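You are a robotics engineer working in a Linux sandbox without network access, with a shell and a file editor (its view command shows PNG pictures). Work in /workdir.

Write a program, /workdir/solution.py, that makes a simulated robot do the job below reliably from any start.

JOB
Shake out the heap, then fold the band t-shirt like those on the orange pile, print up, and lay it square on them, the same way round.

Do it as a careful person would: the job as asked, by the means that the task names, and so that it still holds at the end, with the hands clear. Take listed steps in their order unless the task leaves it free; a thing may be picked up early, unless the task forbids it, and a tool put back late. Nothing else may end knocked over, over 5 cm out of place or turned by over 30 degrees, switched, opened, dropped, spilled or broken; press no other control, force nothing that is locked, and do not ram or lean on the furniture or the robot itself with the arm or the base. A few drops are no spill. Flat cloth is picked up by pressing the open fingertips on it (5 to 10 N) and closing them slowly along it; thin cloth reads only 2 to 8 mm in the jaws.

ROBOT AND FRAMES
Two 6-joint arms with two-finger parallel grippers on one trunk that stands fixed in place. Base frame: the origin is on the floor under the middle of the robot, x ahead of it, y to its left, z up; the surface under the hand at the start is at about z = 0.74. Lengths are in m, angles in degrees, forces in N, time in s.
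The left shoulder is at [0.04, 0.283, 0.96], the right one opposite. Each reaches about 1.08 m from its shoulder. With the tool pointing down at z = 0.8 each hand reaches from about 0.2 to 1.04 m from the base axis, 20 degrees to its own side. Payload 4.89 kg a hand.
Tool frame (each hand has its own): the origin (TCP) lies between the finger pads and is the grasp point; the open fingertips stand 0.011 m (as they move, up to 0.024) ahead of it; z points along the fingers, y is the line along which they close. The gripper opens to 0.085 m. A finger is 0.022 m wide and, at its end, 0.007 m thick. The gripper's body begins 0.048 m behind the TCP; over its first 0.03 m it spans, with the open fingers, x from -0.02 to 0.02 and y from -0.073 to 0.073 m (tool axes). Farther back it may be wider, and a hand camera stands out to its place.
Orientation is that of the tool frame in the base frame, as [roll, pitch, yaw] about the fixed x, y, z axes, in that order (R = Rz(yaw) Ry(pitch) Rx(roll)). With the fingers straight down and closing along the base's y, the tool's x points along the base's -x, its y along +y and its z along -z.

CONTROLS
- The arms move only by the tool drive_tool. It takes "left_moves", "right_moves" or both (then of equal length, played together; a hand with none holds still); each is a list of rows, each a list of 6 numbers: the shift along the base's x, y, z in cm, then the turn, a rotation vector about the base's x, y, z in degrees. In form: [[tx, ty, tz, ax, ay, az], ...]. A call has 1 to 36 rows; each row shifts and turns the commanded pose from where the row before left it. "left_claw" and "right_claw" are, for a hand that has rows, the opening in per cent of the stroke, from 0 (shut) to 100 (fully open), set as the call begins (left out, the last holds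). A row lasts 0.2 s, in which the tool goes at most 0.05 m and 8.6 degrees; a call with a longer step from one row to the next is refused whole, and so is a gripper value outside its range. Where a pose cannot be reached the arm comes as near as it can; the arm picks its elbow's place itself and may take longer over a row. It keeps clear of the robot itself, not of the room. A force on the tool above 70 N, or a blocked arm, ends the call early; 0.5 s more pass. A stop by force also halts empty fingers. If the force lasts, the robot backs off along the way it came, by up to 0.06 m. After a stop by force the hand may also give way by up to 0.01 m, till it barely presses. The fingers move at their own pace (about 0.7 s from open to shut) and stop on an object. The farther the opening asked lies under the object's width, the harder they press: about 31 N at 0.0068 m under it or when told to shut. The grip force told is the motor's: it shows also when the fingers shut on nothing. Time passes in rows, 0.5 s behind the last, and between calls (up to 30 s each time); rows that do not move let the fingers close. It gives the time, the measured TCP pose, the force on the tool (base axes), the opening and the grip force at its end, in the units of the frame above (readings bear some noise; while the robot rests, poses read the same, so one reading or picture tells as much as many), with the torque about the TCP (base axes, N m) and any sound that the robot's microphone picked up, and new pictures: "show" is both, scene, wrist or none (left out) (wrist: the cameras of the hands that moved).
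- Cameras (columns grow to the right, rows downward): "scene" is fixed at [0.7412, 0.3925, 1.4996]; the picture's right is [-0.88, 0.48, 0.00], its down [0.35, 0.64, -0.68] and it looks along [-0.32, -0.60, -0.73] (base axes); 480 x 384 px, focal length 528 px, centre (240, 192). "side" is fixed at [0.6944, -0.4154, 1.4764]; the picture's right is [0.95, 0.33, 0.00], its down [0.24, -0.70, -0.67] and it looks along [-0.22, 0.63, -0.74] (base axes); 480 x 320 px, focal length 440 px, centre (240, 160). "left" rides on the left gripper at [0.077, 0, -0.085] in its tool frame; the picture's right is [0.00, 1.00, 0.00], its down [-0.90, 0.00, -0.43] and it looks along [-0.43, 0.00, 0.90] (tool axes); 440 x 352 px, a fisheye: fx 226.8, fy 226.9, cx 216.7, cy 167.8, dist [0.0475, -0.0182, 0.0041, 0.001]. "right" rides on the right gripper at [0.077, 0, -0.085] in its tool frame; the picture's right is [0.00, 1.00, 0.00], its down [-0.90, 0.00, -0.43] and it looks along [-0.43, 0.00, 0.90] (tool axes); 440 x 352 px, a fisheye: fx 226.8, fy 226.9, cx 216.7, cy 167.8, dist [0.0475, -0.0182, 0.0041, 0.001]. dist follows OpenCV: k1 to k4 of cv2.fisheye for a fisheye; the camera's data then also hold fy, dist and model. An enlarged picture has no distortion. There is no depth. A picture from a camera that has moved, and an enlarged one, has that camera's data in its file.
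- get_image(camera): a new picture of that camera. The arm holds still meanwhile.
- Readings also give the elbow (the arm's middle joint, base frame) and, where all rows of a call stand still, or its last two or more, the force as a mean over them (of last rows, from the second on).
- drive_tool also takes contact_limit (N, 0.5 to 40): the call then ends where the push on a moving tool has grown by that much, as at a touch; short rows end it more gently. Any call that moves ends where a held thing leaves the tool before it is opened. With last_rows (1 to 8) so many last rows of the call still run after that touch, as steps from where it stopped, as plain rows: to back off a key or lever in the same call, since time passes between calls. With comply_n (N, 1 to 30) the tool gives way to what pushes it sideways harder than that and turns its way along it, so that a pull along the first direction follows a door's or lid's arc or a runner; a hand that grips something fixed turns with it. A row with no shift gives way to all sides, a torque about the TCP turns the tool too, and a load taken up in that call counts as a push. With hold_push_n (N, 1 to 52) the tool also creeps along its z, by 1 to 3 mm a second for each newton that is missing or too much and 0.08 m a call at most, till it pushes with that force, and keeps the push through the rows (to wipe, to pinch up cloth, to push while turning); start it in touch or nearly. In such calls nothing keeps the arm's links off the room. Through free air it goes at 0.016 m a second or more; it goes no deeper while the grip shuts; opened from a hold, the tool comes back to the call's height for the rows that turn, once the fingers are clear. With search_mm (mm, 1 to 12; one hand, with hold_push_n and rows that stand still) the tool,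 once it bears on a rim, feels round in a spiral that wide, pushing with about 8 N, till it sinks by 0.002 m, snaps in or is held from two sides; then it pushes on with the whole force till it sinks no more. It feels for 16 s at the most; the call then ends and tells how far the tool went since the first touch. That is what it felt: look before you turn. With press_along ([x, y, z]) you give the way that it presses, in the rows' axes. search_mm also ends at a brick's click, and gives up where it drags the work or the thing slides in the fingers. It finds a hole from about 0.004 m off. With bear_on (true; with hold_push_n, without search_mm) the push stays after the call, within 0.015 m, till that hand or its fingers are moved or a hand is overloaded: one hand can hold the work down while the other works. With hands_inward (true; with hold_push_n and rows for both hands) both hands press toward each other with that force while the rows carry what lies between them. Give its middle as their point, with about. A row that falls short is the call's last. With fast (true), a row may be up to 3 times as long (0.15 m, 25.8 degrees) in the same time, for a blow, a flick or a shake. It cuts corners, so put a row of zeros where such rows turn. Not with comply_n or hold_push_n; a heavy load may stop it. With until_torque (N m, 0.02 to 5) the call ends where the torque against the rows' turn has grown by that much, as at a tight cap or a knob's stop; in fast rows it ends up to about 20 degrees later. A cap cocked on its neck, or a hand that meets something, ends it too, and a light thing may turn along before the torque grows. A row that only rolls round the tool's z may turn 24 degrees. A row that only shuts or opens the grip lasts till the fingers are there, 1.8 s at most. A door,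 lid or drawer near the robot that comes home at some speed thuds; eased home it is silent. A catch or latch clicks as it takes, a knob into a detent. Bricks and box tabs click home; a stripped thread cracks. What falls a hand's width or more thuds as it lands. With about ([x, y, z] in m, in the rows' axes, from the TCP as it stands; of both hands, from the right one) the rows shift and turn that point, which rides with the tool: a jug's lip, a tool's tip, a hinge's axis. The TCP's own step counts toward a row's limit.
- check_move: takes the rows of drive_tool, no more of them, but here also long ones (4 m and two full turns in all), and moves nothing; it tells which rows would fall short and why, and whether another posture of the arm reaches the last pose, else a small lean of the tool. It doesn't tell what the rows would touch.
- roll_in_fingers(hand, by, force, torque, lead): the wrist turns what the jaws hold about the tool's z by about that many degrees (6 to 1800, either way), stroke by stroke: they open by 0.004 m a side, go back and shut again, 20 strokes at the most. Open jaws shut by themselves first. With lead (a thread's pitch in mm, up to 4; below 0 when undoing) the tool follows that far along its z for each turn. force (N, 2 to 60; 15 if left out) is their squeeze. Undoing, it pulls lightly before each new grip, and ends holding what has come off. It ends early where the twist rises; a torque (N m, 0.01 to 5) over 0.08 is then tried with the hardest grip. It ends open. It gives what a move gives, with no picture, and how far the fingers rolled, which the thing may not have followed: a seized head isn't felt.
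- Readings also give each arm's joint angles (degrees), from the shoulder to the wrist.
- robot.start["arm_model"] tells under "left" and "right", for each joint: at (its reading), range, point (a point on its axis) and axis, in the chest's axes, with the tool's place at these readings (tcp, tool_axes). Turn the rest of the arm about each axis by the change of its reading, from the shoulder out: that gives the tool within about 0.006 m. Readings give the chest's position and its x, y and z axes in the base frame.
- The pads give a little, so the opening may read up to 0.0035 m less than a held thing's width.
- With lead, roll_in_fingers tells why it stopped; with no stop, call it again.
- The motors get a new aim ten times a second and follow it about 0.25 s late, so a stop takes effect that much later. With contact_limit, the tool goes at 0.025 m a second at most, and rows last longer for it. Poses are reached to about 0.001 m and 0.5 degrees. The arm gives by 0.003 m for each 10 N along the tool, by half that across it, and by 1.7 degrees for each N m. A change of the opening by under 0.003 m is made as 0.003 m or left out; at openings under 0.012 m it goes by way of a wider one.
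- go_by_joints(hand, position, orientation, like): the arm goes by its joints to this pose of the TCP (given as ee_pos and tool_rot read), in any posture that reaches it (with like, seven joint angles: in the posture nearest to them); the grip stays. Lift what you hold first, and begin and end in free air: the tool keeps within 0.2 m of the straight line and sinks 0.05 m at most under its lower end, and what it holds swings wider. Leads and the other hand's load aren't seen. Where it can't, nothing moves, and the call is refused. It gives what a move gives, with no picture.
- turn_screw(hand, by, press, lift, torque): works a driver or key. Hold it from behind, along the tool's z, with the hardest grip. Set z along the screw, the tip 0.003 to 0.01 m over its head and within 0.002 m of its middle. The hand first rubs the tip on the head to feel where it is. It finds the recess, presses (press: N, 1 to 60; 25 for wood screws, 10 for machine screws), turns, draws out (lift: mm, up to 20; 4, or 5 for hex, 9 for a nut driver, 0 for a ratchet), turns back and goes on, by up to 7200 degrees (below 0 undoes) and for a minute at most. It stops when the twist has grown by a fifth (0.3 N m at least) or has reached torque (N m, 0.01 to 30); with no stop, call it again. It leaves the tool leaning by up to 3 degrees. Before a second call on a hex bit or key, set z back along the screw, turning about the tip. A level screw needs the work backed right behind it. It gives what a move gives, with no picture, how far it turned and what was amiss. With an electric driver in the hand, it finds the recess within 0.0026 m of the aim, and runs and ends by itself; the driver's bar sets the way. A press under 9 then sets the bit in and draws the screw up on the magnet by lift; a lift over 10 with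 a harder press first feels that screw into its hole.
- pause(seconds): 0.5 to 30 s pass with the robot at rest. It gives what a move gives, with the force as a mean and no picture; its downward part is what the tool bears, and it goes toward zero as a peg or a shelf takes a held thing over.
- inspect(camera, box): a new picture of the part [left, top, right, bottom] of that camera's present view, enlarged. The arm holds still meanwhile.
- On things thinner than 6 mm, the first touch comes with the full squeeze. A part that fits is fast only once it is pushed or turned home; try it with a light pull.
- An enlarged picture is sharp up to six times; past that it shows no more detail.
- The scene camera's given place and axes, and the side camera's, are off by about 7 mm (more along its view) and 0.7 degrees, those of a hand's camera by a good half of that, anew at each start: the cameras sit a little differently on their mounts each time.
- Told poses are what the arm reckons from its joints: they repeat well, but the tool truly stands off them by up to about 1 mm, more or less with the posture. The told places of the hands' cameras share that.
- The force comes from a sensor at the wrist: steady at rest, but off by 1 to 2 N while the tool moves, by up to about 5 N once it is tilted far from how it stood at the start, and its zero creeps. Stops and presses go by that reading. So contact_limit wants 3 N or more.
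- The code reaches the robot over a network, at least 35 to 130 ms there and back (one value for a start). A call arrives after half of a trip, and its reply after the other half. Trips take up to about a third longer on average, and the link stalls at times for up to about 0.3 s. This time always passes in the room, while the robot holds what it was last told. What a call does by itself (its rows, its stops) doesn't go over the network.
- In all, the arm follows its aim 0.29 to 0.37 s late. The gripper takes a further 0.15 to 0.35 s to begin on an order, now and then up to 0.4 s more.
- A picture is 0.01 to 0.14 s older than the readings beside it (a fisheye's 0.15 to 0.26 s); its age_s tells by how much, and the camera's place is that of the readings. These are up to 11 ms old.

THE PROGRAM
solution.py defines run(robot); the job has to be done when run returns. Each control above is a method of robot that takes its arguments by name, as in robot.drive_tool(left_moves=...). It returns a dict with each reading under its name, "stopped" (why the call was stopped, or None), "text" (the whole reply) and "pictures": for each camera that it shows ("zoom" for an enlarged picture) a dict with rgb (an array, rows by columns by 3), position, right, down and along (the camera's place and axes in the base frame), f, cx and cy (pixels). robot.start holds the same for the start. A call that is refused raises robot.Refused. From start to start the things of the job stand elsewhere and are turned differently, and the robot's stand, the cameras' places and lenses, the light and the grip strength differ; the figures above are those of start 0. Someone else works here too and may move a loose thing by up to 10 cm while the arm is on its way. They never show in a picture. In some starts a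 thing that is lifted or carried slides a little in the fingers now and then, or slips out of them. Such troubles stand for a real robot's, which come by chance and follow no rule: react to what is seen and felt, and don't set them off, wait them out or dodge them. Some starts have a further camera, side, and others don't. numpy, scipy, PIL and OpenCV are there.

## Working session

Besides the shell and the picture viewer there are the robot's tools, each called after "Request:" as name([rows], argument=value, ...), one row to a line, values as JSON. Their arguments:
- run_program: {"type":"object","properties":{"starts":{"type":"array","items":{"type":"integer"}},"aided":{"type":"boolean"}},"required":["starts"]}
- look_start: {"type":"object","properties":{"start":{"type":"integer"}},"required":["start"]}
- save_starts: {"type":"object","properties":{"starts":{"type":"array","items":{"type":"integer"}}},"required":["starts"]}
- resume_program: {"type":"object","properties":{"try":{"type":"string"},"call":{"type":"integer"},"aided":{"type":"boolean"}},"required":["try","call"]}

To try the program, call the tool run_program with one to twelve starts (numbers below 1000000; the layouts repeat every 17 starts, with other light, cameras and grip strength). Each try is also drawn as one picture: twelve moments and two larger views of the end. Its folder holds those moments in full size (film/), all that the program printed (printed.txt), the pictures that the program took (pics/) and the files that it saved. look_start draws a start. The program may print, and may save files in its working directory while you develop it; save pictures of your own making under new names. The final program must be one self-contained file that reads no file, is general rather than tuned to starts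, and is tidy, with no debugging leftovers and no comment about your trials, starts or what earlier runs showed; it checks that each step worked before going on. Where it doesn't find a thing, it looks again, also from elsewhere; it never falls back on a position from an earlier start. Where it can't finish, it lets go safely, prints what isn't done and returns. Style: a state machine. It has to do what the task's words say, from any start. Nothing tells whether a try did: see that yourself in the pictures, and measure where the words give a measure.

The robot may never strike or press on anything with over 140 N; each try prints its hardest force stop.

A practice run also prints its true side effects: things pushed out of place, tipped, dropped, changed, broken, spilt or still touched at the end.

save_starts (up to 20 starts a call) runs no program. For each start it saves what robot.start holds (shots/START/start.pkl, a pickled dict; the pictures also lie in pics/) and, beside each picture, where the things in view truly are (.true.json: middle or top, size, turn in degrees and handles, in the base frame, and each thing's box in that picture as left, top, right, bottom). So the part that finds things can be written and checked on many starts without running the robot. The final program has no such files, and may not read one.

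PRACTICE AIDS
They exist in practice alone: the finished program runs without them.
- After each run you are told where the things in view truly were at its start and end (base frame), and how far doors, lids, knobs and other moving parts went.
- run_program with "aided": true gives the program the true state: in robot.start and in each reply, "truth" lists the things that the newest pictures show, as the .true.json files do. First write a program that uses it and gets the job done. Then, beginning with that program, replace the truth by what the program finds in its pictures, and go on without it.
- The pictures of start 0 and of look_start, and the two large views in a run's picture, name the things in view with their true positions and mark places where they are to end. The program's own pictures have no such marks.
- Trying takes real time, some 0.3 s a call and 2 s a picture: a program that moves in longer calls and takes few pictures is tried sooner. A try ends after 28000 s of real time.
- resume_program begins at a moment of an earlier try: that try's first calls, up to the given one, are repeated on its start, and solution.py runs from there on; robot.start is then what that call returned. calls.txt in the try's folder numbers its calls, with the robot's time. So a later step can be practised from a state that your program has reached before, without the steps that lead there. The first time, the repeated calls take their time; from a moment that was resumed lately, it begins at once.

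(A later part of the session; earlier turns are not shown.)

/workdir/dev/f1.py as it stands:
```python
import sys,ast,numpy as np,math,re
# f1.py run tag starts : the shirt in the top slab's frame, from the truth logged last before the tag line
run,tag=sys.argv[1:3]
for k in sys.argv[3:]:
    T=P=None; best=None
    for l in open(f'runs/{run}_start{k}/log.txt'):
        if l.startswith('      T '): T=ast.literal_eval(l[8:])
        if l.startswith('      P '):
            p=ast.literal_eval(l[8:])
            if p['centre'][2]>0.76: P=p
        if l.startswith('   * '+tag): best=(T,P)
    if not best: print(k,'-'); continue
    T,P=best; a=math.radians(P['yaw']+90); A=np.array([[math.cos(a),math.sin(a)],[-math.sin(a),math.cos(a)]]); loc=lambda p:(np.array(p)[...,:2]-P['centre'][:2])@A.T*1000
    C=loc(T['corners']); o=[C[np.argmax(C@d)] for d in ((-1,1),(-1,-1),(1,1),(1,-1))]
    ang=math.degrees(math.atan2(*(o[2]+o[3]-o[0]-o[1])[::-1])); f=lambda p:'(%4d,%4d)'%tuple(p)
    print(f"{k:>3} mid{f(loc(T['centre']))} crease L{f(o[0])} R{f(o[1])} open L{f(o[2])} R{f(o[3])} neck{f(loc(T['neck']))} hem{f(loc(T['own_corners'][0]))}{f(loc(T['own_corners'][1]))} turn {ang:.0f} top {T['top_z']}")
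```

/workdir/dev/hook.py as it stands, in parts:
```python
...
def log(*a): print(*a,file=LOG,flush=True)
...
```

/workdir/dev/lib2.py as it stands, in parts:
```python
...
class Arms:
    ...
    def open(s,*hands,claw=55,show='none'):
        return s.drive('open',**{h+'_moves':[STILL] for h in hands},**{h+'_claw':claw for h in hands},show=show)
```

```bash
cd /workdir && cat > dev/f2.py <<'EOF'
import sys,ast,numpy as np,math,re
# f2.py run starts : estimates against truth at the carry, and the shirt in the top slab's frame at the first check
run=sys.argv[1]
for k in sys.argv[2:]:
    T=P=Q=None; est=pk=None; at=None; done=False
    for l in open(f'runs/{run}_start{k}/log.txt'):
        if l.startswith('      T '): T=ast.literal_eval(l[8:])
        if l.startswith('      P '):
            p=ast.literal_eval(l[8:])
            if p['centre'][2]>0.76: P=p
            else: Q=p
        if l.startswith('   * pile'):
            m=re.search(r'array\(\[ *([-\d.]+) *, *([-\d.]+) *\]\), ([-\d.]+)',l)
            if m: est=list(map(float,m.groups()))
        if l.startswith('   * pack'): pk=l.split()[2:5]
        if l.startswith('   * carry'): at=(T,P,Q,est,pk)
        if l.startswith('   * laid') and at: done=True; lab=l.strip()[7:]; break
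    if not done: print(k,'-'); continue
    T0,P,Q,est,pk=at
    a=math.radians(P['yaw']+90); A=np.array([[math.cos(a),math.sin(a)],[-math.sin(a),math.cos(a)]]); loc=lambda p:(np.array(p)[...,:2]-P['centre'][:2])@A.T*1000
    f=lambda p:'(%4d,%4d)'%tuple(p)
    def show(T):
        C=loc(T['corners']); c=C.mean(0); o=[C[np.argmax((C-c)@d)] for d in ((-1,1),(-1,-1),(1,1),(1,-1))]
        ang=math.degrees(math.atan2(*(o[2]+o[3]-o[0]-o[1])[::-1]))
        return f"crease L{f(o[0])} R{f(o[1])} open L{f(o[2])} R{f(o[3])} neck{f(loc(T['neck']))} hem{f(loc(T['own_corners'][0]))}{f(loc(T['own_corners'][1]))} turn {ang:.0f} top {T['top_z']}"
    print(f"{k:>3} pile est{f(loc(est[:2]))} {(est[2]-P['yaw']-90+180)%360-180:.1f} lower{f(loc(Q['centre']))} {Q['yaw']-P['yaw']:.0f} pack {float(pk[0])-P['yaw']-90:.1f} {pk[1:]} | {lab}\n      before {show(T0)}\n      after  {show(T)}")
EOF
python dev/f2.py 017 3 7 9 10 11 12 13 14 15; python dev/f2.py 016 0 2 4 5 6 7 8 10 11 12 13 14 16 2>&1 | tail -40
```

```text
  3 pile est(  79,-209) -94.4 lower(  14,   8) -3 pack -101.2 ['0.345', '0.288'] | over [0.021 0.01 ] label [-0.016 -0.005] 7.8
      before crease L( -66,-436) R( -94,-768) open L( 194,-478) R( 136,-784) neck(  25,-774) hem(  61,-728)( -28,-715) turn -7 top 0.785
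      after  crease L( -51, -38) R( -52,-352) open L( 215, -31) R( 192,-349) neck(  68,-348) hem(  94,-326)(   5,-309) turn 1 top 0.822
  7 pile est( 237,-355) -72.5 lower(  11,  10) -3 pack -72.8 ['0.347', '0.27'] | over [0.011 0.005] label [-0.004 -0.002] 0.4
      before crease L( 191,-620) R( 306,-946) open L( 438,-551) R( 539,-853) neck( 418,-901) hem( 414,-856)( 364,-864) turn 19 top 0.783
      after  crease L(  68,-220) R( 160,-535) open L( 302,-145) R( 405,-445) neck( 275,-499) hem( 268,-458)( 228,-473) turn 19 top 0.816
  9 pile est(   0,-348) -100.4 lower(  12,   3) -3 pack -100.2 ['0.335', '0.283'] | over [0.013 0.015] label [-0.016  0.004] 5.1
      before crease L(-168,-559) R(-214,-870) open L(  95,-613) R(  33,-920) neck( -97,-905) hem( -66,-873)(-139,-849) turn -12 top 0.802
      after  crease L( -92,-155) R(-146,-462) open L( 172,-199) R( 111,-501) neck( -21,-495) hem(  -6,-462)( -77,-451) turn -9 top 0.824
 10 pile est(   4,-374) -106.0 lower(  14,   5) -2 pack -102.0 ['0.34', '0.276'] | over [0.022 0.016] label [-0.044 -0.004] 0.0
      before crease L(-178,-578) R(-228,-902) open L(  78,-632) R(  15,-946) neck(-104,-922) hem( -72,-902)(-140,-871) turn -11 top 0.79
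      after  crease L( -61,-152) R(-166,-453) open L( 182,-228) R(  92,-533) neck( -40,-501) hem( -18,-492)( -75,-463) turn -17 top 0.817
 11 pile est( 148,-224) -70.7 lower(  13,   7) -2 pack -70.5 ['0.349', '0.278'] | over [0.01  0.017] label [-0.026 -0.028] 2.0
      before crease L( 107,-466) R( 225,-784) open L( 346,-392) R( 443,-659) neck( 308,-732) hem( 334,-693)( 281,-703) turn 24 top 0.798
      after  crease L( -27, -95) R(  51,-386) open L( 205,  -8) R( 290,-311) neck( 154,-358) hem( 182,-334)( 123,-348) turn 19 top 0.823
 12 pile est( 160,-316) -76.0 lower(  16,   0) -2 pack -81.5 ['0.344', '0.288'] | over [0.016 0.014] label [-0.016  0.001] 10.9
      before crease L( 108,-554) R( 173,-875) open L( 376,-522) R( 428,-815) neck( 295,-858) hem( 322,-828)( 242,-814) turn 10 top 0.79
      after  crease L( -11,-188) R(  85,-489) open L( 241,-103) R( 320,-404) neck( 198,-461) hem( 223,-435)( 133,-435) turn 19 top 0.82
 13 pile est( 126,-415) -90.0 lower(  17,   3) -3 pack -87.5 ['0.339', '0.289'] | over [0.01  0.037] label [-0.014 -0.016] -2.0
      before crease L(  -5,-665) R(  20,-1000) open L( 270,-660) R( 272,-979) neck( 155,-983) hem( 177,-945)(  99,-937) turn 3 top 0.791
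      after  crease L( -14,-244) R( -38,-566) open L( 258,-257) R( 226,-575) neck(  97,-572) hem( 109,-528)(  44,-522) turn -2 top 0.813
 14 pile est(  64,-198) -107.0 lower(  12,   4) -2 pack -103.6 ['0.336', '0.274'] | over [0.013 0.016] label [-0.017 -0.013] 4.0
      before crease L(-123,-395) R(-191,-718) open L( 125,-465) R(  55,-752) neck( -62,-743) hem( -27,-678)( -94,-683) turn -12 top 0.81
      after  crease L(  -4,   5) R(-115,-288) open L( 234, -68) R( 142,-350) neck(  15,-332) hem(  48,-298)( -19,-283) turn -15 top 0.822
 15 pile est(  40,-333) -102.9 lower(  12,   3) -2 pack -108.9 ['0.342', '0.288'] | over [0.013 0.019] label [-0.018 -0.016] -3.4
      before crease L(-181,-578) R(-272,-905) open L(  76,-676) R( -29,-969) neck(-147,-937) hem(-104,-924)(-175,-871) turn -18 top 0.791
      after  crease L( -52,-126) R(-135,-427) open L( 208,-188) R( 128,-491) neck(  -7,-466) hem(  35,-454)( -39,-426) turn -13 top 0.821
0 -
2 -
4 -
5 -
6 -
7 -
8 -
10 -
Traceback (most recent call last):
  File "/workdir/dev/f2.py", line 6, in <module>
    for l in open(f'runs/{run}_start{k}/log.txt'):
             ~~~~^^^^^^^^^^^^^^^^^^^^^^^^^^^^^^^^
FileNotFoundError: [Errno 2] No such file or directory: 'runs/016_start11/log.txt'
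```

```bash
cd /workdir && grep -nE "^\[|^      P|\* (pile|carry|laid|pack)" runs/017_start10/log.txt | sed -n '/fetch_pile/,/recover/p' | cut -c1-260 | head -50; sed -n '/\[8[3-9]\]/p' runs/017_start3/log.txt | cut -c1-420
```

```text
102:[46] fetch_pile/look_at_pile n6 clk 119.6 (+2.1) real 3 | r [0.4486, -0.6193, 1.1428] F[0.3, 0.2, 0.4] op 0.0851 ff 0.0 
103:[47] fetch_pile/look_at_pile n3 clk 120.9 (+1.3) real 3 | l [0.5041, 0.6475, 1.2223] F[-0.6, 0.5, 0.3] op 0.0851 ff 0.0 
105:   * pile [0.522 0.649] 15.3 (array([0.522, 0.648]), 15.3, np.float64(0.348), np.float64(0.277))
107:[48] fetch_pile/move_pile/push_pile n5 clk 122.9 (+2.0) real 2 | l [0.5006, 0.8428, 0.9249] F[-0.5, -0.2, 0.5] op 0.0851 ff 0.1 
108:[49] fetch_pile/move_pile/push_pile n4 clk 124.4 (+1.5) real 2 | l [0.503, 0.834, 0.7571] F[-1.0, -0.1, 0.4] op 0.0851 ff 0.0 
109:[50] fetch_pile/move_pile/push_pile n17 clk 128.5 (+4.1) real 9 | l [0.5079, 0.6021, 0.7564] F[-1.0, -0.2, 0.2] op 0.0851 ff 0.1 
110:[51] fetch_pile/move_pile/push_pile n2 clk 129.6 (+1.1) real 1 | l [0.5014, 0.6267, 0.9436] F[-0.6, 0.1, -0.5] op 0.0851 ff 0.0 
111:[52] fetch_pile/look_at_pile n7 clk 131.8 (+2.2) real 4 | l [0.517, 0.428, 1.2225] F[-0.6, 0.2, 0.4] op 0.0851 ff 0.0 
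113:   * pile [0.535 0.428] 15.3 (array([0.538, 0.421]), 17.1, np.float64(0.348), np.float64(0.276))
114:[53] fetch_pile/move_pile/swing_pile n8 clk 134.3 (+2.5) real 3 | l [0.3362, 0.7905, 1.0231] F[-0.8, 0.0, -0.5] op 0.0851 ff 0.0 | r [0.4583, 0.0803, 0.9037] F[1.1, -0.8, -1.1] op 0.0851 ff 0.0 
115:[54] fetch_pile/move_pile/swing_pile n13 clk 137.6 (+3.3) real 4 | r [0.5903, 0.2504, 0.7555] F[0.3, -0.2, -0.9] op 0.0851 ff 0.1 
116:[55] fetch_pile/move_pile/swing_pile n9 clk 140.1 (+2.5) real 3 | l [0.4867, 0.5927, 0.7571] F[-1.5, -0.3, 0.7] op 0.0851 ff 0.1 
117:[56] fetch_pile/move_pile/swing_pile n2 clk 141.3 (+1.2) real 2 | l [0.4918, 0.5723, 0.7559] F[-1.4, 1.1, -0.1] op 0.0851 ff 0.3 | r [0.5839, 0.2714, 0.7556] F[0.5, -0.5, -1.0] op 0.0851 ff 0.1 
118:[57] fetch_pile/move_pile/swing_pile/squeeze_and_carry n28 clk 147.6 (+6.3) real 15 | l [0.7929, 0.3031, 0.7591] F[16.3, 6.2, 0.3] op 0.0857 ff 0.5 | r [0.479, 0.3092, 0.7543] F[-17.8, -5.5, 0.0] op 0.0851 ff 1.7 
119:[58] fetch_pile/move_pile/swing_pile n13 clk 150.9 (+3.3) real 9 | l [0.7683, 0.7112, 1.0222] F[-0.5, -0.2, 0.2] op 0.0851 ff 0.2 
120:[59] fetch_pile/move_pile/swing_pile n12 clk 154.1 (+3.2) real 4 | r [0.3548, 0.1078, 0.9067] F[0.9, -0.5, -1.8] op 0.0851 ff 0.2 
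121:[60] carry/look_at_pile n7 clk 157.2 (+3.1) real 3 | r [0.4491, -0.619, 1.1443] F[-0.2, 0.2, -0.5] op 0.0851 ff 0.1 
122:[61] carry/look_at_pile n9 clk 159.9 (+2.7) real 5 | l [0.6332, 0.0966, 1.2225] F[-0.7, 0.5, 0.1] op 0.0851 ff 0.2 
124:   * pile [0.637 0.305] -85.9 (array([0.639, 0.292]), -90.0, np.float64(0.354), np.float64(0.276))
125:   * pack -86.0 0.34 0.276 0.916 [0.153 0.   ]
126:   * carry
127:[62] carry/dbg inspect
129:[63] carry/pinch_end n7 clk 162.2 (+2.3) real 3 | l [0.7552, 0.0497, 0.9636] F[-0.8, 0.4, 0.9] op 0.0471 ff 0.0 | r [0.4128, -0.0827, 0.9068] F[-0.6, -1.3, -0.7] op 0.0471 ff 0.0 
130:[64] carry/pinch_end/pinch n2 clk 164.2 (+2.0) real 4 | l [0.7546, 0.049, 0.8349] F[-0.5, 0.0, 0.2] op 0.0471 ff 0.1 | r [0.5392, 0.0314, 0.8371] F[1.2, -0.8, -1.4] op 0.0471 ff 0.0 
132:      P {'name': 'folded band t-shirt', 'centre': [0.643, 0.296, 0.769], 'size': [0.286, 0.372, 0.02], 'yaw': -180.0, 'tilt': 0, 'foot_top_z': [0.76, 0.779]}
133:      P {'name': 'folded band t-shirt', 'centre': [0.643, 0.28, 0.749], 'size': [0.286, 0.372, 0.02], 'yaw': 178.0, 'tilt': 0, 'foot_top_z': [0.736, 0.762]}
136:[65] carry/pinch_end/pinch n4 clk 165.8 (+1.6) real 16 | l [0.7566, 0.0478, 0.7704] F[-2.6, -2.2, 12.6] op 0.0488 ff 4.1 | r [0.5407, 0.0317, 0.7705] F[0.1, -1.3, 7.9] op 0.0477 ff 1.5 
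137:[66] carry/pinch_end/pinch/claws n1 clk 168.3 (+2.5) real 71 | l [0.7575, 0.0472, 0.7741] F[-1.8, -2.0, 18.8] op 0.0097 ff 26.6 | r [0.5423, 0.0305, 0.7728] F[3.9, -2.8, 11.3] op 0.0076 ff 25.4 
138:[67] carry check_move every row is in reach
139:[68] carry n19 clk 173.0 (+4.7) real 113 | l [0.7429, 0.4439, 0.8267] F[-2.4, -0.3, 0.8] op 0.0087 ff 24.7 | r [0.5277, 0.4385, 0.829] F[3.1, -2.2, -1.6] op 0.0072 ff 22.8 
140:[69] carry/withdraw/release/claws n1 clk 175.4 (+2.4) real 55 | l [0.7444, 0.4458, 0.8247] F[-1.0, 0.3, 0.8] op 0.0256 ff 0.0 | r [0.5279, 0.4387, 0.8279] F[1.3, -0.8, -1.8] op 0.026 ff 0.0 
141:[70] carry/withdraw n3 clk 176.7 (+1.3) real 33 | l [0.7439, 0.4958, 0.8496] F[-1.1, 0.6, -0.3] op 0.0256 ff 0.0 | r [0.5276, 0.4891, 0.8527] F[1.3, -0.2, -1.8] op 0.026 ff 0.0 
142:[71] carry/withdraw n3 clk 179.0 (+2.3) real 8 | l [0.7438, 0.4967, 0.9493] F[-0.8, -0.1, 0.4] op 0.0256 ff 0.2 | r [0.4365, 0.3108, 0.8954] F[1.1, 0.0, -1.5] op 0.026 ff 0.2 
143:[72] check/look_at_pile n9 clk 181.7 (+2.7) real 3 | r [0.4503, -0.6197, 1.1427] F[0.0, 0.0, -0.9] op 0.026 ff 0.1 
144:[73] check/look_at_pile n6 clk 185.3 (+3.6) real 4 | l [0.6222, 0.2923, 1.2225] F[-1.0, 0.5, 0.1] op 0.0851 ff 0.1 
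146:   * laid over [0.022 0.016] label [-0.044 -0.004] 0.0
147:[74] check/misplacement/dbg inspect
150:[75] recover/free_hands n8 clk 188.6 (+3.3) real 3 | l [0.6111, 0.5884, 1.2227] F[-0.9, 0.4, 0.2] op 0.0851 ff 0.1 
[83] finish/return_pile/look_at_pile n7 clk 195.9 (+2.2) real 4 | r [0.4497, -0.6178, 1.1436] F[-0.6, 0.7, -0.5] op 0.0853 ff 0.1 
[84] finish/return_pile/look_at_pile n7 clk 198.1 (+2.2) real 5 | l [0.466, 0.4651, 1.2228] F[0.0, 0.1, -0.3] op 0.0853 ff 0.1 
[85] finish/return_pile/push_pile n4 clk 199.6 (+1.5) real 2 | l [0.2894, 0.3402, 0.9293] F[0.4, -1.5, -1.6] op 0.0853 ff 0.0 
[86] finish/return_pile/push_pile n4 clk 201.2 (+1.6) real 3 | l [0.2989, 0.3423, 0.7618] F[0.5, -1.6, -0.9] op 0.0853 ff 0.0 
[87] finish/return_pile/push_pile n9 clk 203.1 (+1.9) real 33 STOP stopped in row 7 (left hand): the force on the tool passed its limit at 70 N (the readings are from after the stop); the | l [0.3624, 0.3776, 0.7652] F[1.1, -1.3, 1.6] op 0.086 ff 0.1 J[-14.8, 8.5, 0.0, 153.6, 161.6, 93.8, -3.1] stops so far: 1, the hardest at 70 N
[88] free_hands n9 clk 205.7 (+2.6) real 24 | l [0.4728, 0.5907, 1.0234] F[-0.1, 0.6, -0.4] op 0.0853 ff 0.0 stops so far: 1, the hardest at 70 N
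[89] free_hands n6 clk 208.6 (+2.9) real 3 | r [0.3044, -0.7964, 1.1445] F[0.0, 0.8, 0.5] op 0.0853 ff 0.1 stops so far: 1, the hardest at 70 N
```

```bash
cd /workdir && sed -i 's/    T0,P,Q,est,pk=at/    T0,_,_,est,pk=at/' dev/f2.py && python dev/f2.py 017 3 7 9 10 11 12 13 14 15
```

```text
  3 pile est(   0,   3) 0.6 lower(  -2,   0) 4 pack -6.2 ['0.345', '0.288'] | over [0.021 0.01 ] label [-0.016 -0.005] 7.8
      before crease L( 258, 140) R( 238,-123) open L( 567, 110) R( 571,-121) neck( 567,  -1) hem( 518,  30)( 513, -61) turn -3 top 0.785
      after  crease L(-189, 122) R(-159,-143) open L( 128, 127) R( 153,-116) neck( 138,   3) hem( 115,  28)( 105, -62) turn 3 top 0.822
  7 pile est(   5,  -2) -0.5 lower(  15,   1) -2 pack -0.8 ['0.347', '0.27'] | over [0.011 0.005] label [-0.004 -0.002] 0.4
      before crease L( 254, 128) R( 243,-127) open L( 572, 131) R( 589,-119) neck( 580,   1) hem( 537,  11)( 528, -38) turn 1 top 0.783
      after  crease L(-173, 125) R(-174,-121) open L( 142, 129) R( 153,-131) neck( 154, -10) hem( 112,  -3)( 114, -47) turn -1 top 0.816
  9 pile est(  -4,  -9) -0.4 lower(  14,   7) -2 pack -0.2 ['0.335', '0.283'] | over [0.013 0.015] label [-0.016  0.004] 5.1
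      before crease L( 239, 130) R( 232,-137) open L( 552, 123) R( 546,-129) neck( 560,  -8) hem( 523,  17)( 512, -58) turn 0 top 0.802
      after  crease L(-181, 135) R(-179,-133) open L( 125, 127) R( 132,-132) neck( 143,  -4) hem( 108,   4)( 109, -66) turn -1 top 0.824
 10 pile est(   4,  -4) 0.0 lower(  15,   0) 358 pack 4.0 ['0.34', '0.276'] | over [0.022 0.016] label [-0.044 -0.004] 0.0
      before crease L( 230, 137) R( 250,-124) open L( 550, 164) R( 576, -83) neck( 561,  42) hem( 532,  66)( 521,  -7) turn 6 top 0.79
      after  crease L(-186, 126) R(-191,-129) open L( 131, 123) R( 126,-147) neck( 137, -13) hem( 124,   5)( 110, -57) turn -2 top 0.817
 11 pile est(  16,  -2) -0.7 lower(  14,   6) -2 pack -0.5 ['0.349', '0.278'] | over [0.01  0.017] label [-0.026 -0.028] 2.0
      before crease L( 242, 126) R( 230,-123) open L( 526, 126) R( 569,-121) neck( 549, -25) hem( 521,  12)( 512, -40) turn 0 top 0.798
      after  crease L(-166, 125) R(-164,-122) open L( 147, 101) R( 135,-148) neck( 144, -41) hem( 132,  -7)( 124, -67) turn -5 top 0.823
 12 pile est(   4,   0) -1.0 lower(  15,   7) -3 pack -6.5 ['0.344', '0.288'] | over [0.016 0.014] label [-0.016  0.001] 10.9
      before crease L( 258, 155) R( 220,-111) open L( 555, 130) R( 546,-131) neck( 562,  -9) hem( 540,  24)( 505, -49) turn -4 top 0.79
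      after  crease L(-180, 133) R(-164,-133) open L( 130, 131) R( 151,-117) neck( 153,   0) hem( 135,  30)( 112, -56) turn 1 top 0.82
 13 pile est(  -1,  -1) 0.0 lower(  15,  -1) -3 pack -357.5 ['0.339', '0.289'] | over [0.01  0.037] label [-0.014 -0.016] -2.0
      before crease L( 244, 143) R( 250,-132) open L( 563, 145) R( 584,-106) neck( 567,  28) hem( 529,  50)( 521, -26) turn 2 top 0.791
      after  crease L(-158, 130) R(-171,-142) open L( 158, 100) R( 150,-165) neck( 156, -28) hem( 112, -16)( 107, -82) turn -5 top 0.813
 14 pile est(   1,   1) -1.0 lower(  14,   0) 358 pack 2.4 ['0.336', '0.274'] | over [0.013 0.016] label [-0.017 -0.013] 4.0
      before crease L( 240, 133) R( 241,-125) open L( 535, 145) R( 571,-100) neck( 559,  29) hem( 487,  45)( 510, -17) turn 3 top 0.81
      after  crease L(-170, 129) R(-176,-120) open L( 125, 118) R( 137,-146) neck( 142,  -8) hem( 101,  14)( 106, -55) turn -3 top 0.822
 15 pile est(   1,   2) 0.1 lower(   5,   5) -1 pack -5.9 ['0.342', '0.288'] | over [0.013 0.019] label [-0.018 -0.016] -3.4
      before crease L( 327, 114) R( 289,-158) open L( 636,  77) R( 628,-173) neck( 631, -45) hem( 609,  -6)( 573, -87) turn -5 top 0.791
      after  crease L(-177, 134) R(-179,-134) open L( 135, 123) R( 132,-148) neck( 141, -14) hem( 119,  24)( 109, -54) turn -2 top 0.821
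```

```bash
cd /workdir && ls -d runs/016* runs/013* | tr '\n' ' '; echo; python dev/f1.py 016 laid $(ls -d runs/016* | sed 's/.*start//'); python dev/f1.py 013 laid $(ls -d runs/013* | sed 's/.*start//'); cat dev/ms.sh; wc -l dev/mock*.py; ls dev
```

```text
runs/013_start0 runs/013_start10 runs/013_start13 runs/013_start15 runs/013_start16 runs/013_start2 runs/013_start3 runs/013_start4 runs/013_start5 runs/013_start7 runs/013_start8 runs/013_start9 runs/016_start0 runs/016_start10 runs/016_start12 runs/016_start15 runs/016_start2 runs/016_start3 runs/016_start4 runs/016_start5 runs/016_start6 runs/016_start7 runs/016_start8 runs/016_start9 
  0 mid(   0, -20) crease L(-133, 142) R(-160,-140) open L( 176, 102) R( 160,-162) neck( 188, -49) hem( 154,  22)( 116, -65) turn -6 top 0.821
 10 mid(   0,  -1) crease L(-147, 125) R(-148,-131) open L( 168, 129) R( 166,-139) neck( 173, -21) hem( 160,  47)( 155, -78) turn -0 top 0.832
 12 mid( -14,   0) crease L(-165, 120) R(-157,-135) open L( 141, 137) R( 158,-130) neck( 161,  -8) hem( 143,  44)( 139, -84) turn 2 top 0.816
 15 mid(  -9,  -3) crease L(-159, 132) R(-156,-137) open L( 152, 127) R( 146,-149) neck( 162, -13) hem( 151,  25)( 137, -44) turn -2 top 0.817
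  2 mid(  -6,  -4) crease L(-148, 126) R(-158,-123) open L( 149, 109) R( 154,-137) neck( 157, -28) hem( 137,   1)( 136, -46) turn -3 top 0.82
3 -
  4 mid(   0,   1) crease L(-159, 137) R(-137,-145) open L( 165, 138) R( 169,-141) neck( 179,  -4) hem( 139,  32)( 153, -73) turn 0 top 0.816
  5 mid( -10, -12) crease L(-164, 129) R(-163,-145) open L( 142, 129) R( 154,-166) neck( 164, -45) hem( 134,  23)( 132, -56) turn -2 top 0.815
  6 mid(  -2,   0) crease L(-153, 129) R(-137,-141) open L( 162, 120) R( 161,-147) neck( 168, -21) hem( 149,  30)( 162,-125) turn -2 top 0.821
  7 mid( -16,   0) crease L(-161, 130) R(-164,-128) open L( 156, 123) R( 144,-132) neck( 148, -10) hem( 154,  21)( 123, -60) turn -1 top 0.82
  8 mid( -11,   5) crease L(-167, 136) R(-164,-128) open L( 139, 144) R( 144,-151) neck( 160, -21) hem( 133,  26)( 132, -39) turn -1 top 0.816
9 -
0 -
10 -
13 -
15 -
16 -
2 -
3 -
4 -
5 -
7 -
8 -
9 -
cd /workdir/dev; python mock2.py "$@" 2>&1 | python -c "
import sys,re
for l in sys.stdin:
    m=re.search(r'GAP (-?[\d.]+)',l)
    if 'clock' in l or 'place' in l or 'Error' in l or 'line' in l or 'TROUBLE' in l or 'LOW' in l or 'FAR' in l or (m and float(m[1])<0.038): print(l.rstrip()[:150])
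"
  27 dev/mock.py
  86 dev/mock2.py
 113 total
build.sh
c1.py
clr.py
dry.py
e1.py
e2.py
e3.py
e4.py
f1.py
f2.py
g1.py
g2.py
g3.py
g4.py
g5.py
geo.py
hook.py
k1.py
k2.py
lib0.py
lib1.py
lib2.py
log.txt
m.py
m0.png
m1.png
m2.png
m4.py
mock.py
mock2.py
mont.py
ms.sh
o.py
o2.py
p1.py
p2.py
p3.py
p4.py
r1.py
sel.py
t1.py
tab.py
top.png
tr.py
v.png
var.py
z.py
z2.py
```

```bash
cd /workdir && ls runs/017_start12/film runs/017_start12/pics | tr '\n' ' ' | cut -c1-1500; grep -E "^\[(3[5-9]|4[0-6]|6[0-9]|7[0-4])\]" runs/017_start12/log.txt | cut -c1-250; grep -E "^\[(3[5-9]|4[0-6])\]" runs/017_start11/log.txt | cut -c1-250
```

```text
runs/017_start12/film: 00_0s.png 01_25s.png 02_44s.png 03_72s.png 04_101s.png 05_122s.png 06_155s.png 07_184s.png 08_229s.png 09_286s.png 10_340s.png 11_409s.png  runs/017_start12/pics: 000_left.json 000_left.png 000_right.json 000_right.png 000_scene.json 000_scene.png 000_side.json 000_side.png 001_left.json 001_left.png 001_right.json 001_right.png 002_left.json 002_left.png 002_right.json 002_right.png 005_left.json 005_left.png 012_left.json 012_left.png 012_right.json 012_right.png 013_right.json 013_right.png 023_left.json 023_left.png 024_left.json 024_left.png 036_left.json 036_left.png 036_right.json 036_right.png 037_zoom.json 037_zoom.png 038_left.json 038_left.png 038_right.json 038_right.png 046_left.json 046_left.png 046_right.json 046_right.png 047_zoom.json 047_zoom.png 050_left.json 050_left.png 050_right.json 050_right.png 060_left.json 060_left.png 060_right.json 060_right.png 062_zoom.json 062_zoom.png 064_left.json 064_left.png 070_left.json 070_left.png 083_left.json 083_left.png 084_zoom.json 084_zoom.png 086_left.json 086_left.png 086_right.json 086_right.png 097_left.json 097_left.png 099_zoom.json 099_zoom.png 103_left.json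 103_left.png 104_left.json 104_left.png 111_left.json 111_left.png 122_left.json 122_left.png 128_left.json 128_left.png 129_left.json 129_left.png 129_right.json 129_right.png 130_zoom.json 130_zoom.png 132_left.json 132_left.png 138_left.json 138_left.png 138_right.json 138_right.png 143_left.json 143_left.png 143_right.json 14
[35] fold_length/pinch_end n6 clk 91.2 (+3.2) real 3 | l [0.7732, 0.4427, 0.9646] F[0.2, -0.1, 0.0] op 0.0471 ff 0.1 | r [0.4571, 0.2873, 0.9048] F[-0.6, -0.1, 0.0] op 0.0471 ff 0.0 
[36] fold_length/pinch_end/pinch n2 clk 93.4 (+2.2) real 5 | l [0.7732, 0.4415, 0.8334] F[0.4, 0.0, 0.3] op 0.0471 ff 0.1 | r [0.5389, 0.4382, 0.8358] F[-1.0, 0.5, -0.6] op 0.0471 ff 0.1 
[37] fold_length/pinch_end/pinch n4 clk 95.0 (+1.6) real 18 | l [0.7738, 0.4422, 0.767] F[0.8, 0.2, 5.0] op 0.0475 ff 0.5 | r [0.538, 0.4384, 0.768] F[-0.4, 0.2, 1.3] op 0.0471 ff 0.5 
[38] fold_length/pinch_end/pinch/claws n1 clk 100.8 (+5.8) real 97 | l [0.7741, 0.4414, 0.7689] F[-0.3, -2.9, 10.2] op 0.003 ff 3.8 | r [0.5379, 0.4381, 0.7699] F[-0.4, 0.5, 4.9] op 0.0046 ff 4.0 
[39] fold_length check_move every row is in reach
[40] fold_length n20 clk 105.8 (+5.0) real 102 | l [0.7924, -0.1624, 0.7897] F[0.6, 2.1, 0.2] op 0.0015 ff 20.7 | r [0.5608, -0.1883, 0.7897] F[0.0, 1.5, 0.3] op 0.0046 ff 4.1 
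[41] fold_length/withdraw/release/claws n1 clk 107.4 (+1.6) real 30 | l [0.7927, -0.1625, 0.7897] F[0.5, 1.5, 0.4] op 0.0255 ff 0.1 | r [0.5608, -0.1883, 0.7897] F[0.2, 0.9, -0.4] op 0.0255 ff 0.0 
[42] fold_length/withdraw n3 clk 109.7 (+2.3) real 27 | l [0.7946, -0.2122, 0.8149] F[0.9, 1.9, 0.4] op 0.0255 ff 0.0 | r [0.5628, -0.2386, 0.8143] F[0.1, 0.8, -0.3] op 0.0255 ff 0.1 
[43] fold_length/withdraw n3 clk 111.1 (+1.4) real 2 | l [0.7945, -0.2119, 0.9145] F[0.4, 1.1, -0.5] op 0.0255 ff 0.1 | r [0.3818, -0.3043, 0.8962] F[-0.1, 0.5, 0.8] op 0.0255 ff 0.1 
[44] assess/look n12 clk 114.4 (+3.3) real 6 | l [0.4382, 0.6709, 1.1934] F[0.2, -0.6, 0.7] op 0.0851 ff 0.1 | r [0.5811, -0.0762, 1.3552] F[-0.2, -0.3, 0.2] op 0.0851 ff 0.0 
[45] assess/dbg inspect
[46] fetch_pile/look_at_pile n6 clk 116.6 (+2.2) real 3 | r [0.4494, -0.6206, 1.1435] F[0.0, -0.3, -0.6] op 0.0851 ff 0.1 
[60] carry/look_at_pile n7 clk 154.5 (+2.3) real 3 | r [0.4502, -0.6204, 1.1431] F[-0.5, -0.2, 0.3] op 0.0851 ff 0.0 
[61] carry/look_at_pile n8 clk 156.9 (+2.4) real 5 | l [0.6147, 0.1404, 1.224] F[0.3, 0.3, -0.2] op 0.0851 ff 0.0 
[62] carry/dbg inspect
[63] carry/pinch_end n8 clk 159.5 (+2.6) real 3 | l [0.7811, 0.1107, 0.9643] F[0.3, 0.0, 0.6] op 0.0471 ff 0.1 | r [0.4268, -0.0342, 0.9067] F[-0.3, 0.4, 0.0] op 0.0471 ff 0.0 
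[64] carry/pinch_end/pinch n2 clk 161.7 (+2.2) real 4 | l [0.7806, 0.1096, 0.8343] F[0.1, 0.1, 0.4] op 0.0471 ff 0.0 | r [0.5464, 0.0873, 0.8375] F[-1.4, 0.3, 0.0] op 0.0471 ff 0.1 
[65] carry/pinch_end/pinch n4 clk 164.2 (+2.5) real 71 | l [0.7811, 0.1102, 0.7698] F[-0.7, -1.4, 10.0] op 0.0486 ff 2.4 | r [0.5461, 0.088, 0.7707] F[-0.8, -1.3, 8.4] op 0.0471 ff 2.3 
[66] carry/pinch_end/pinch/claws n1 clk 167.3 (+3.1) real 93 | l [0.7822, 0.11, 0.7731] F[0.6, -1.5, 17.4] op 0.0091 ff 21.2 | r [0.5476, 0.0876, 0.7723] F[1.8, -0.7, 11.2] op 0.0076 ff 15.4 
[67] carry check_move every row is in reach
[68] carry n19 clk 172.0 (+4.7) real 106 | l [0.6808, 0.5143, 0.8264] F[0.2, -0.9, 0.6] op 0.0065 ff 16.5 | r [0.4522, 0.4639, 0.8283] F[-0.5, 0.0, -0.2] op 0.0072 ff 14.1 
[69] carry/withdraw/release/claws n1 clk 174.3 (+2.3) real 40 | l [0.6814, 0.5144, 0.8266] F[0.0, -0.3, 0.6] op 0.0251 ff 0.1 | r [0.4529, 0.4646, 0.8284] F[-1.0, 0.6, -0.3] op 0.0258 ff 0.1 
[70] carry/withdraw n3 clk 176.7 (+2.4) real 34 | l [0.6732, 0.5633, 0.8516] F[0.2, -0.2, -0.1] op 0.0251 ff 0.0 | r [0.4437, 0.5141, 0.853] F[-0.6, 0.7, -0.8] op 0.0258 ff 0.1 
[71] carry/withdraw n3 clk 179.0 (+2.3) real 3 | l [0.6733, 0.5648, 0.9519] F[-0.2, -0.4, 0.1] op 0.0251 ff 0.1 | r [0.368, 0.3285, 0.8946] F[-1.0, 0.7, -0.5] op 0.0258 ff 0.0 
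[72] check/look_at_pile n9 clk 181.6 (+2.6) real 3 | r [0.4496, -0.6199, 1.1432] F[0.0, -1.0, -0.3] op 0.0258 ff 0.1 
[73] check/look_at_pile n6 clk 184.4 (+2.8) real 5 | l [0.5777, 0.34, 1.2239] F[0.1, 0.1, 0.2] op 0.0847 ff 0.2 
[74] check/misplacement/dbg inspect
[35] fold_length/pinch_end n6 clk 88.1 (+2.9) real 3 | l [0.8223, 0.2717, 0.9644] F[-0.5, 0.5, -0.1] op 0.0468 ff 0.2 | r [0.4901, 0.1399, 0.9055] F[0.4, -0.5, 1.4] op 0.0473 ff 0.0 
[36] fold_length/pinch_end/pinch n2 clk 90.2 (+2.1) real 5 | l [0.8227, 0.2705, 0.8328] F[-0.1, 0.9, -0.2] op 0.0468 ff 0.0 | r [0.5932, 0.2757, 0.8364] F[0.1, 0.0, 1.1] op 0.0473 ff 0.0 
[37] fold_length/pinch_end/pinch n4 clk 92.0 (+1.8) real 25 | l [0.8219, 0.2708, 0.7661] F[-1.2, 1.0, 4.7] op 0.0473 ff 0.4 | r [0.5923, 0.2762, 0.7671] F[0.1, -0.7, 3.7] op 0.0473 ff 0.4 
[38] fold_length/pinch_end/pinch/claws n1 clk 97.7 (+5.7) real 100 | l [0.8221, 0.2704, 0.7684] F[-1.1, 0.2, 7.2] op 0.0021 ff 14.2 | r [0.5935, 0.2761, 0.7689] F[1.3, -2.2, 6.0] op 0.0036 ff 35.5 
[39] fold_length check_move every row is in reach
[40] fold_length n23 clk 103.1 (+5.4) real 116 | l [0.8308, -0.1993, 0.7898] F[-0.4, 1.7, 1.1] op 0.0021 ff 14.6 | r [0.608, -0.231, 0.7895] F[0.8, 0.4, 0.8] op 0.0036 ff 35.5 
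[41] fold_length/withdraw/release/claws n1 clk 104.5 (+1.4) real 25 | l [0.8313, -0.1997, 0.79] F[-0.4, 0.8, 1.0] op 0.026 ff 0.0 | r [0.608, -0.2308, 0.7898] F[0.3, -0.3, 0.9] op 0.0256 ff 0.0 
[42] fold_length/withdraw n3 clk 105.8 (+1.3) real 18 | l [0.8297, -0.2467, 0.8167] F[0.5, 1.1, 0.5] op 0.026 ff 0.0 | r [0.6088, -0.2813, 0.8138] F[0.7, 0.2, 0.4] op 0.0256 ff 0.1 
[43] fold_length/withdraw n3 clk 107.1 (+1.3) real 15 | l [0.83, -0.2464, 0.916] F[-0.5, 1.2, 0.4] op 0.026 ff 0.0 | r [0.4203, -0.33, 0.8961] F[-0.2, 0.3, 0.0] op 0.0256 ff 0.1 
[44] assess/look n10 clk 110.1 (+3.0) real 7 | l [0.5509, 0.5303, 1.1928] F[-0.4, 0.0, -0.2] op 0.0853 ff 0.1 | r [0.6105, -0.1162, 1.3546] F[0.3, -0.2, 0.3] op 0.0853 ff 0.0 
[45] assess/dbg inspect
[46] fetch_pile/look_at_pile n6 clk 112.2 (+2.1) real 3 | r [0.4508, -0.6199, 1.1428] F[0.2, -0.2, 0.1] op 0.0853 ff 0.1 
```

```bash
cd /workdir && cat > dev/pin.py <<'EOF'
import sys,re,glob
tag=sys.argv[1]
for run in sys.argv[2:]:
  for f in sorted(glob.glob(f'runs/{run}_start*/log.txt'),key=lambda f:int(re.search(r'start(\d+)',f)[1])):
    o=f[5:-8].ljust(12); on=False
    for l in open(f):
        if re.match(r'\[\d+\] '+tag+r'\S*pinch/claws|\[\d+\] '+tag+' n',l):
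            on=True; o+=' | '+re.search(r'\(\+([\d.]+)',l)[1]+' '+' '.join('%s F%4.1f op%4.1f ff%4.1f'%(h,float(F),float(op)*1000,float(ff)) for h,F,op,ff in re.findall(r'\| ([lr]) \[.*?\] F\[.*?, .*?, (.*?)\] op (\S+) ff (\S+)',l))
        if on and l.startswith('   * pack'): o+=l[9:].rstrip(); break
        if on and ('TROUBLE' in l or 'release' in l) and tag!='fold_length': break
    print(o[:230])
EOF
python dev/pin.py fold_length 016 017; cat dev/mock2.py
```

```text
016_start0   | 5.7 l F 8.2 op 2.7 ff 7.5 r F 5.0 op 4.8 ff20.0 | 4.8 l F 1.6 op 2.3 ff 7.1 r F-1.5 op 4.4 ff19.4 -96.7 0.353 0.295 0.893 [ 0.16  -0.004] 0.0082
016_start2   | 3.1 l F 8.3 op 4.0 ff26.0 r F 6.5 op 4.0 ff26.3 | 5.1 l F 0.7 op 2.7 ff25.9 r F 1.3 op 4.0 ff25.9 -94.2 0.339 0.267 0.91 [ 0.148 -0.006] 0.0095
016_start3  
016_start4   | 3.3 l F 6.4 op 3.3 ff23.4 r F 7.4 op 3.3 ff24.1 | 5.3 l F-0.3 op 3.3 ff23.9 r F 2.3 op 3.3 ff24.0 -94.8 0.353 0.298 0.917 [0.154 0.003] 0.0092
016_start5   | 2.8 l F 7.2 op 4.4 ff24.9 r F 5.2 op 2.9 ff25.1 | 5.7 l F 0.4 op 4.0 ff25.0 r F 0.6 op 2.9 ff25.0 -96.1 0.347 0.298 0.894 [ 0.148 -0.019] 0.0091
016_start6   | 5.8 l F 6.0 op 4.0 ff 7.0 r F 5.9 op 3.6 ff23.1 | 5.6 l F-0.1 op 3.2 ff 6.3 r F 0.9 op 3.6 ff24.1 -94.6 0.344 0.295 0.912 [0.142 0.005] 0.0096
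016_start7   | 5.8 l F 8.1 op 4.0 ff 7.7 r F 5.4 op 3.6 ff32.7 | 4.7 l F 0.5 op 3.6 ff 4.6 r F 1.3 op 3.6 ff33.4 -90.0 0.33 0.273 0.886 [ 0.143 -0.002] 0.009
016_start8   | 2.4 l F 7.9 op 0.0 ff16.7 r F 6.4 op 3.6 ff19.9 | 3.8 l F12.1 op 2.8 ff20.0 | 4.8 l F-0.5 op 2.4 ff19.2 r F 3.0 op 3.6 ff19.8 -90.0 0.321 0.285 0.902 [0.141 0.001] 0.0085
016_start9   | 2.9 l F 6.6 op 4.0 ff20.6 r F 6.1 op 3.5 ff21.1 | 5.0 l F 1.3 op 4.0 ff20.4 r F-0.2 op 3.5 ff21.1 -94.8 0.345 0.284 0.926 [ 0.151 -0.   ] 0.0088
016_start10  | 5.7 l F 7.9 op 2.9 ff 7.9 r F 6.3 op 3.6 ff33.1 | 5.7 l F 0.3 op 2.1 ff 6.9 r F 0.8 op 3.2 ff34.0 -90.7 0.332 0.283 0.917 [ 0.131 -0.004] 0.0095
016_start12  | 5.8 l F 9.3 op 4.2 ff 3.9 r F 3.2 op 4.9 ff20.5 | 4.9 l F 0.7 op 1.9 ff20.6 r F 0.4 op 4.9 ff21.0 -90.8 0.336 0.279 0.923 [0.14  0.003] 0.0088
016_start15  | 2.4 l F10.5 op 3.6 ff20.9 r F 4.4 op 2.7 ff20.7 | 5.0 l F-0.2 op 2.7 ff20.3 r F 1.6 op 3.2 ff20.7 -98.1 0.336 0.294 0.929 [ 0.144 -0.001] 0.0092
017_start0   | 5.7 l F 8.6 op 2.7 ff 5.9 r F 4.2 op 3.6 ff30.6 | 3.4 l F 0.3 op 0.0 ff25.1 r F-2.3 op 3.6 ff31.0
017_start3   | 2.9 l F11.2 op 6.0 ff15.2 r F 7.0 op 4.1 ff19.6 | 5.3 l F 2.7 op 4.8 ff13.9 r F 1.3 op 4.1 ff19.5 -87.8 0.343 0.286 0.874 [ 0.146 -0.004]
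017_start5  
017_start7   | 3.3 l F 8.6 op 3.2 ff33.2 r F 3.7 op 4.4 ff32.7 | 4.7 l F 1.2 op 2.8 ff32.9 r F 0.9 op 4.4 ff32.5 -87.5 0.347 0.264 0.906 [0.156 0.003]
017_start9   | 5.7 l F 8.4 op 2.0 ff 5.4 r F 5.5 op 4.0 ff21.0 | 5.8 l F 0.9 op 1.1 ff 2.6 r F-0.5 op 3.5 ff20.9 -81.6 0.341 0.28 0.913 [0.149 0.012]
017_start10  | 5.8 l F 9.1 op 4.4 ff10.4 r F 4.1 op 3.2 ff33.8 | 6.0 l F 0.0 op 3.6 ff 7.0 r F 0.1 op 3.2 ff33.7 -85.9 0.346 0.282 0.917 [0.151 0.001]
017_start11  | 5.7 l F 7.2 op 2.1 ff14.2 r F 6.0 op 3.6 ff35.5 | 5.4 l F 1.1 op 2.1 ff14.6 r F 0.8 op 3.6 ff35.5 -83.8 0.345 0.28 0.874 [ 0.148 -0.02 ]
017_start12  | 5.8 l F10.2 op 3.0 ff 3.8 r F 4.9 op 4.6 ff 4.0 | 5.0 l F 0.2 op 1.5 ff20.7 r F 0.3 op 4.6 ff 4.1 -85.8 0.347 0.285 0.894 [0.147 0.   ]
017_start13  | 5.7 l F 8.9 op 5.9 ff 7.7 r F 6.0 op 3.1 ff40.6 | 4.7 l F 2.0 op 2.8 ff41.0 r F 0.7 op 3.1 ff40.8 -87.6 0.348 0.291 0.916 [ 0.157 -0.002]
017_start14  | 3.0 l F 6.1 op 3.5 ff40.1 r F 5.2 op 3.1 ff39.4 | 5.5 l F 1.2 op 3.5 ff39.5 r F 1.7 op 3.1 ff40.1 -86.2 0.338 0.274 0.915 [0.148 0.   ]
017_start15  | 2.7 l F 8.9 op 3.2 ff20.5 r F 6.1 op 3.6 ff21.2 | 4.9 l F-0.1 op 2.4 ff20.6 r F 1.8 op 3.2 ff20.6 -90.7 0.348 0.288 0.91 [ 0.155 -0.005]
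017_start16 
"""Kinematic stand-in with drawn pictures."""
import pickle, json, sys, numpy as np, cv2, math, time
from scipy.spatial.transform import Rotation
from clr import limbs,gap
from lib1 import LAY
PILE={0:(.476,.592,-18),1:(.9,.13,-45),2:(.472,.507,1),3:(.544,.501,12),4:(.448,.536,10),5:(.485,.366,-9),6:(.574,.55,7),7:(.467,.699,-15),8:(.491,.676,-5),9:(.459,.573,17),10:(.521,.648,16),11:(.562,.531,-13),12:(.453,.672,-3),13:(.466,.724,0),14:(.528,.401,0),15:(.478,.573,18),16:(.674,.418,10)}
def tf(o,a,P):
    c,s=math.cos(math.radians(a)),math.sin(math.radians(a)); return np.array(o)+np.array(P,float)@np.array([[c,s],[-s,c]])
rows,cols=np.mgrid[:352,:440]; x=(cols-216.7)/226.8; y=(rows-167.8)/226.9; td=np.hypot(x,y)+1e-9; t=td.copy(); K=[0.0475,-0.0182,0.0041,0.001]
for _ in range(8): t=td/(1+t*t*np.polyval(K[::-1],t*t))
RAY=np.dstack([np.sin(t)*x/td,np.sin(t)*y/td,np.cos(t)])
HALF=[(-0.02,0),(-.016,.045),(0,.08),(-.06,.214),(-.163,.384),(-.28,.31),(-.273,.26),(-.36,.25),(-.685,.25)]
class Mock:
    class Refused(Exception): pass
    def __init__(s,k):
        s.k=k; s.start=pickle.load(open(f'/workdir/shots/{k}/start.pkl','rb')); s.st=dict(s.start); s.st['text']=''; s.T=(LAY[k][1:],-45 if k==1 else 0); s.stage='survey'; s.job=None
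    def world(s):
        f=sys._getframe(); names=[]
        while f:
            names.append(f.f_code.co_name)
            if type(f.f_locals.get('self')).__name__=='Job': s.job=f.f_locals['self']
            f=f.f_back
        im=np.full((700,700,3),(110,90,75),np.uint8); px=lambda P:np.int32(np.round((P-[-0.4,-1.3])/0.004))
        T=lambda P:tf(*s.T,P); fill=lambda P,c:cv2.fillPoly(im,[px(P)],c); O=(200,120,40); W=(235,230,220)
        fill(T([(.59,-2),(2,-2),(2,2),(.59,2)]),(70,30,55)); fill(T([(0,0),(0,-.4),(.59,-.4),(.59,1.5),(-.25,1.5),(-.25,0)]),(140,140,145))
        rect=lambda a,b,c,d:[(a,c),(b,c),(b,d),(a,d)]; p=PILE[s.k]
        J=s.job
        if J is not None and (J.trail or J.covered): p=(*(J.pile.origin+(0.005,0)),J.pile.angle)
        fill(tf(p[:2],p[2],rect(-.177,.177,-.136,.136)),O); fill(tf(p[:2],p[2],rect(-.075,0,-.075,.075)),W)
        if s.job is not None and s.job.table is not None and 'survey' not in names and (s.k==1 or s.stage!='survey'): T=s.job.work.world
        if s.stage=='pack':
            v=J.work.local(s.place)[1]; fill(T(rect(.05,.33,v-.175,v+.175)),O); fill(T(rect(.12,.26,v,v+.07)),W)
        elif s.stage=='strip': fill(T([(.05,-.32),(.33,-.32),(.33,.34),(.27,.365),(.11,.365),(.05,.34)]),O)
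        elif s.stage=='flat': fill(T(tf((.275,.365),88,HALF+[(-.685,-.14),(-.03,-.14),(0,-.08),(-.016,-.045)])),O)
        elif s.stage=='done': pass
        elif 'find_shoulder' in names or 'shake' in names:
            fill(T(tf((.155,.345),142,HALF+[(-.1,-.3),(0,-.08),(-.016,-.045)])),O); fill(T(tf((.155,.345),142,rect(-.22,-.16,0,.06))),W)
        elif 'take_tail' in names or ('lift' in names and s.st['left_ee_pos'][2]>1.1 and s.st['left_opening']<0.01):
            v=-LAY[s.k][2] if s.k!=1 else 0; fill(T([(.21,v+.03),(.28,v+.15),(.33,v+.5),(.22,v+.5),(.12,v+.12)]),O)
        elif 'check' not in names: fill(T([(.12,.08),(.17,-.12),(.33,-.1),(.35,.05),(.2,.07)]),O)
        return im
    def pic(s,h):
        R=Rotation.from_euler('xyz',s.st[h+'_tool_rot'],degrees=True).as_matrix(); p=np.array(s.st[h+'_ee_pos'])+R@[0.077,0,-0.085]
        A=np.array([R@v for v in ([0,1,0],[-.903,0,-.43],[-.43,0,.903])]); d=RAY@A; k=(0.745-p[2])/np.minimum(d[...,2],-1e-3)
        im=cv2.remap(s.world(),np.float32((p[0]+k*d[...,0]+0.4)/0.004),np.float32((p[1]+k*d[...,1]+1.3)/0.004),cv2.INTER_LINEAR)
        for P in ([(135,205),(170,205),(170,260),(100,352),(0,352),(0,280),(100,250)],[(305,205),(270,205),(270,260),(340,352),(440,352),(440,280),(340,250)]): cv2.fillPoly(im,[np.int32(P)],(30,30,30))
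        return dict(rgb=im,position=p,right=A[0],down=A[1],along=A[2],f=226.8,fy=226.9,cx=216.7,cy=167.8,dist=K,model='fisheye')
    def drive_tool(s,**kw):
        f=sys._getframe(); names=[]
        while f: names.append(f.f_code.co_name); f=f.f_back
        if 'release' in names:
            for a,b in (('shake','flat'),('fold_side','strip'),('fold_length','pack'),('carry','done')):
                if a in names: s.stage=b; s.place=None
        if s.stage=='pack' and s.place is None and 'assess' in names: s.place=s.job.shirt.copy()
        s.st=dict(s.st); n={len(kw[h+'_moves']) for h in ('left','right') if h+'_moves' in kw}; assert len(n)==1; n=n.pop(); assert 1<=n<=36
        p={h:np.array(s.st[h+'_ee_pos'],float) for h in ('left','right')}; R={h:Rotation.from_euler('xyz',s.st[h+'_tool_rot'],degrees=True) for h in p}
        f=3 if kw.get('fast') else 1; worst=(9,); low=9; far=0; j6=0
        mid=p['right']+kw['about'] if 'about' in kw else None
        for j in range(n):
            if mid is not None:
                r=kw['right_moves'][j]; Q=Rotation.from_rotvec(r[3:],degrees=True)
                for h in p: p[h]=mid+Q.apply(p[h]-mid)
                mid=mid+np.array(r[:3])/100
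            for h in p:
                if h+'_moves' not in kw: assert h+'_claw' not in kw; continue
                r=kw[h+'_moves'][j]; assert np.linalg.norm(r[:3])<=5*f and np.linalg.norm(r[3:])<=8.6*f,r
                p[h]=p[h]+np.array(r[:3])/100*(0.7 if kw.get('contact_limit',9)<5 else 0.3 if 'contact_limit' in kw else 1); R[h]=Rotation.from_rotvec(r[3:],degrees=True)*R[h]
                low=min(low,(p[h]+R[h].apply([0.115,0,-0.09]))[2]); L=limbs(h,p[h],R[h].as_matrix()); far=max(far,np.linalg.norm(L[1][1]-L[8][1]))
            worst=min(worst,gap(*[limbs(h,p[h],R[h].as_matrix()) for h in p]))
        for h in p:
            s.st[h+'_ee_pos']=[round(float(x),4) for x in p[h]]; s.st[h+'_tool_rot']=list(R[h].as_euler('xyz',degrees=True))
            if h+'_claw' in kw: s.st[h+'_opening']=kw[h+'_claw']*0.00085 or 0.003; s.st[h+'_finger_force']=0 if kw[h+'_claw'] else 20
        s.st['clock']=round(s.st['clock']+0.2*n+0.75,1); s.st['pictures']={h:s.pic(h) for h in p if h+'_moves' in kw} if kw.get('show','none')!='none' else {}
        s.st['stopped']='touch' if 'contact_limit' in kw else None
        s.st['text']=(f'GAP {worst[0]:.3f} {worst[1:]}' if worst[0]<0.05 else '')+(f' LOW {low:.3f}' if low<0.78 else '')+(f' FAR {far:.3f}' if far>0.808 else '')
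        return s.st
    def get_image(s,camera): return dict(s.st,pictures={camera:s.pic(camera) if camera in ('left','right') else s.start['pictures'][camera]})
    def inspect(s,camera,box): return dict(s.st,pictures={})
    def pause(s,seconds): return s.st
    def check_move(s,**kw): return dict(text='ok')
if __name__=='__main__':
  for k in map(int,sys.argv[1:]):
    g={}; exec(open('/workdir/solution.py').read(),g); m=Mock(k); t=time.time(); g['run'](m); g['LOG'].close(); print(k,'clock',m.st['clock'],'cpu',round(time.time()-t,1))
    for l in open('log.txt'):
        if any(w in l for w in ('GAP','LOW','FAR ')): print('   ',l[:34].strip(),'...',l[l.rindex('ff '):].strip())
        elif any(w in l for w in ('shift','TROUBLE')): print('   ',l.strip())
```

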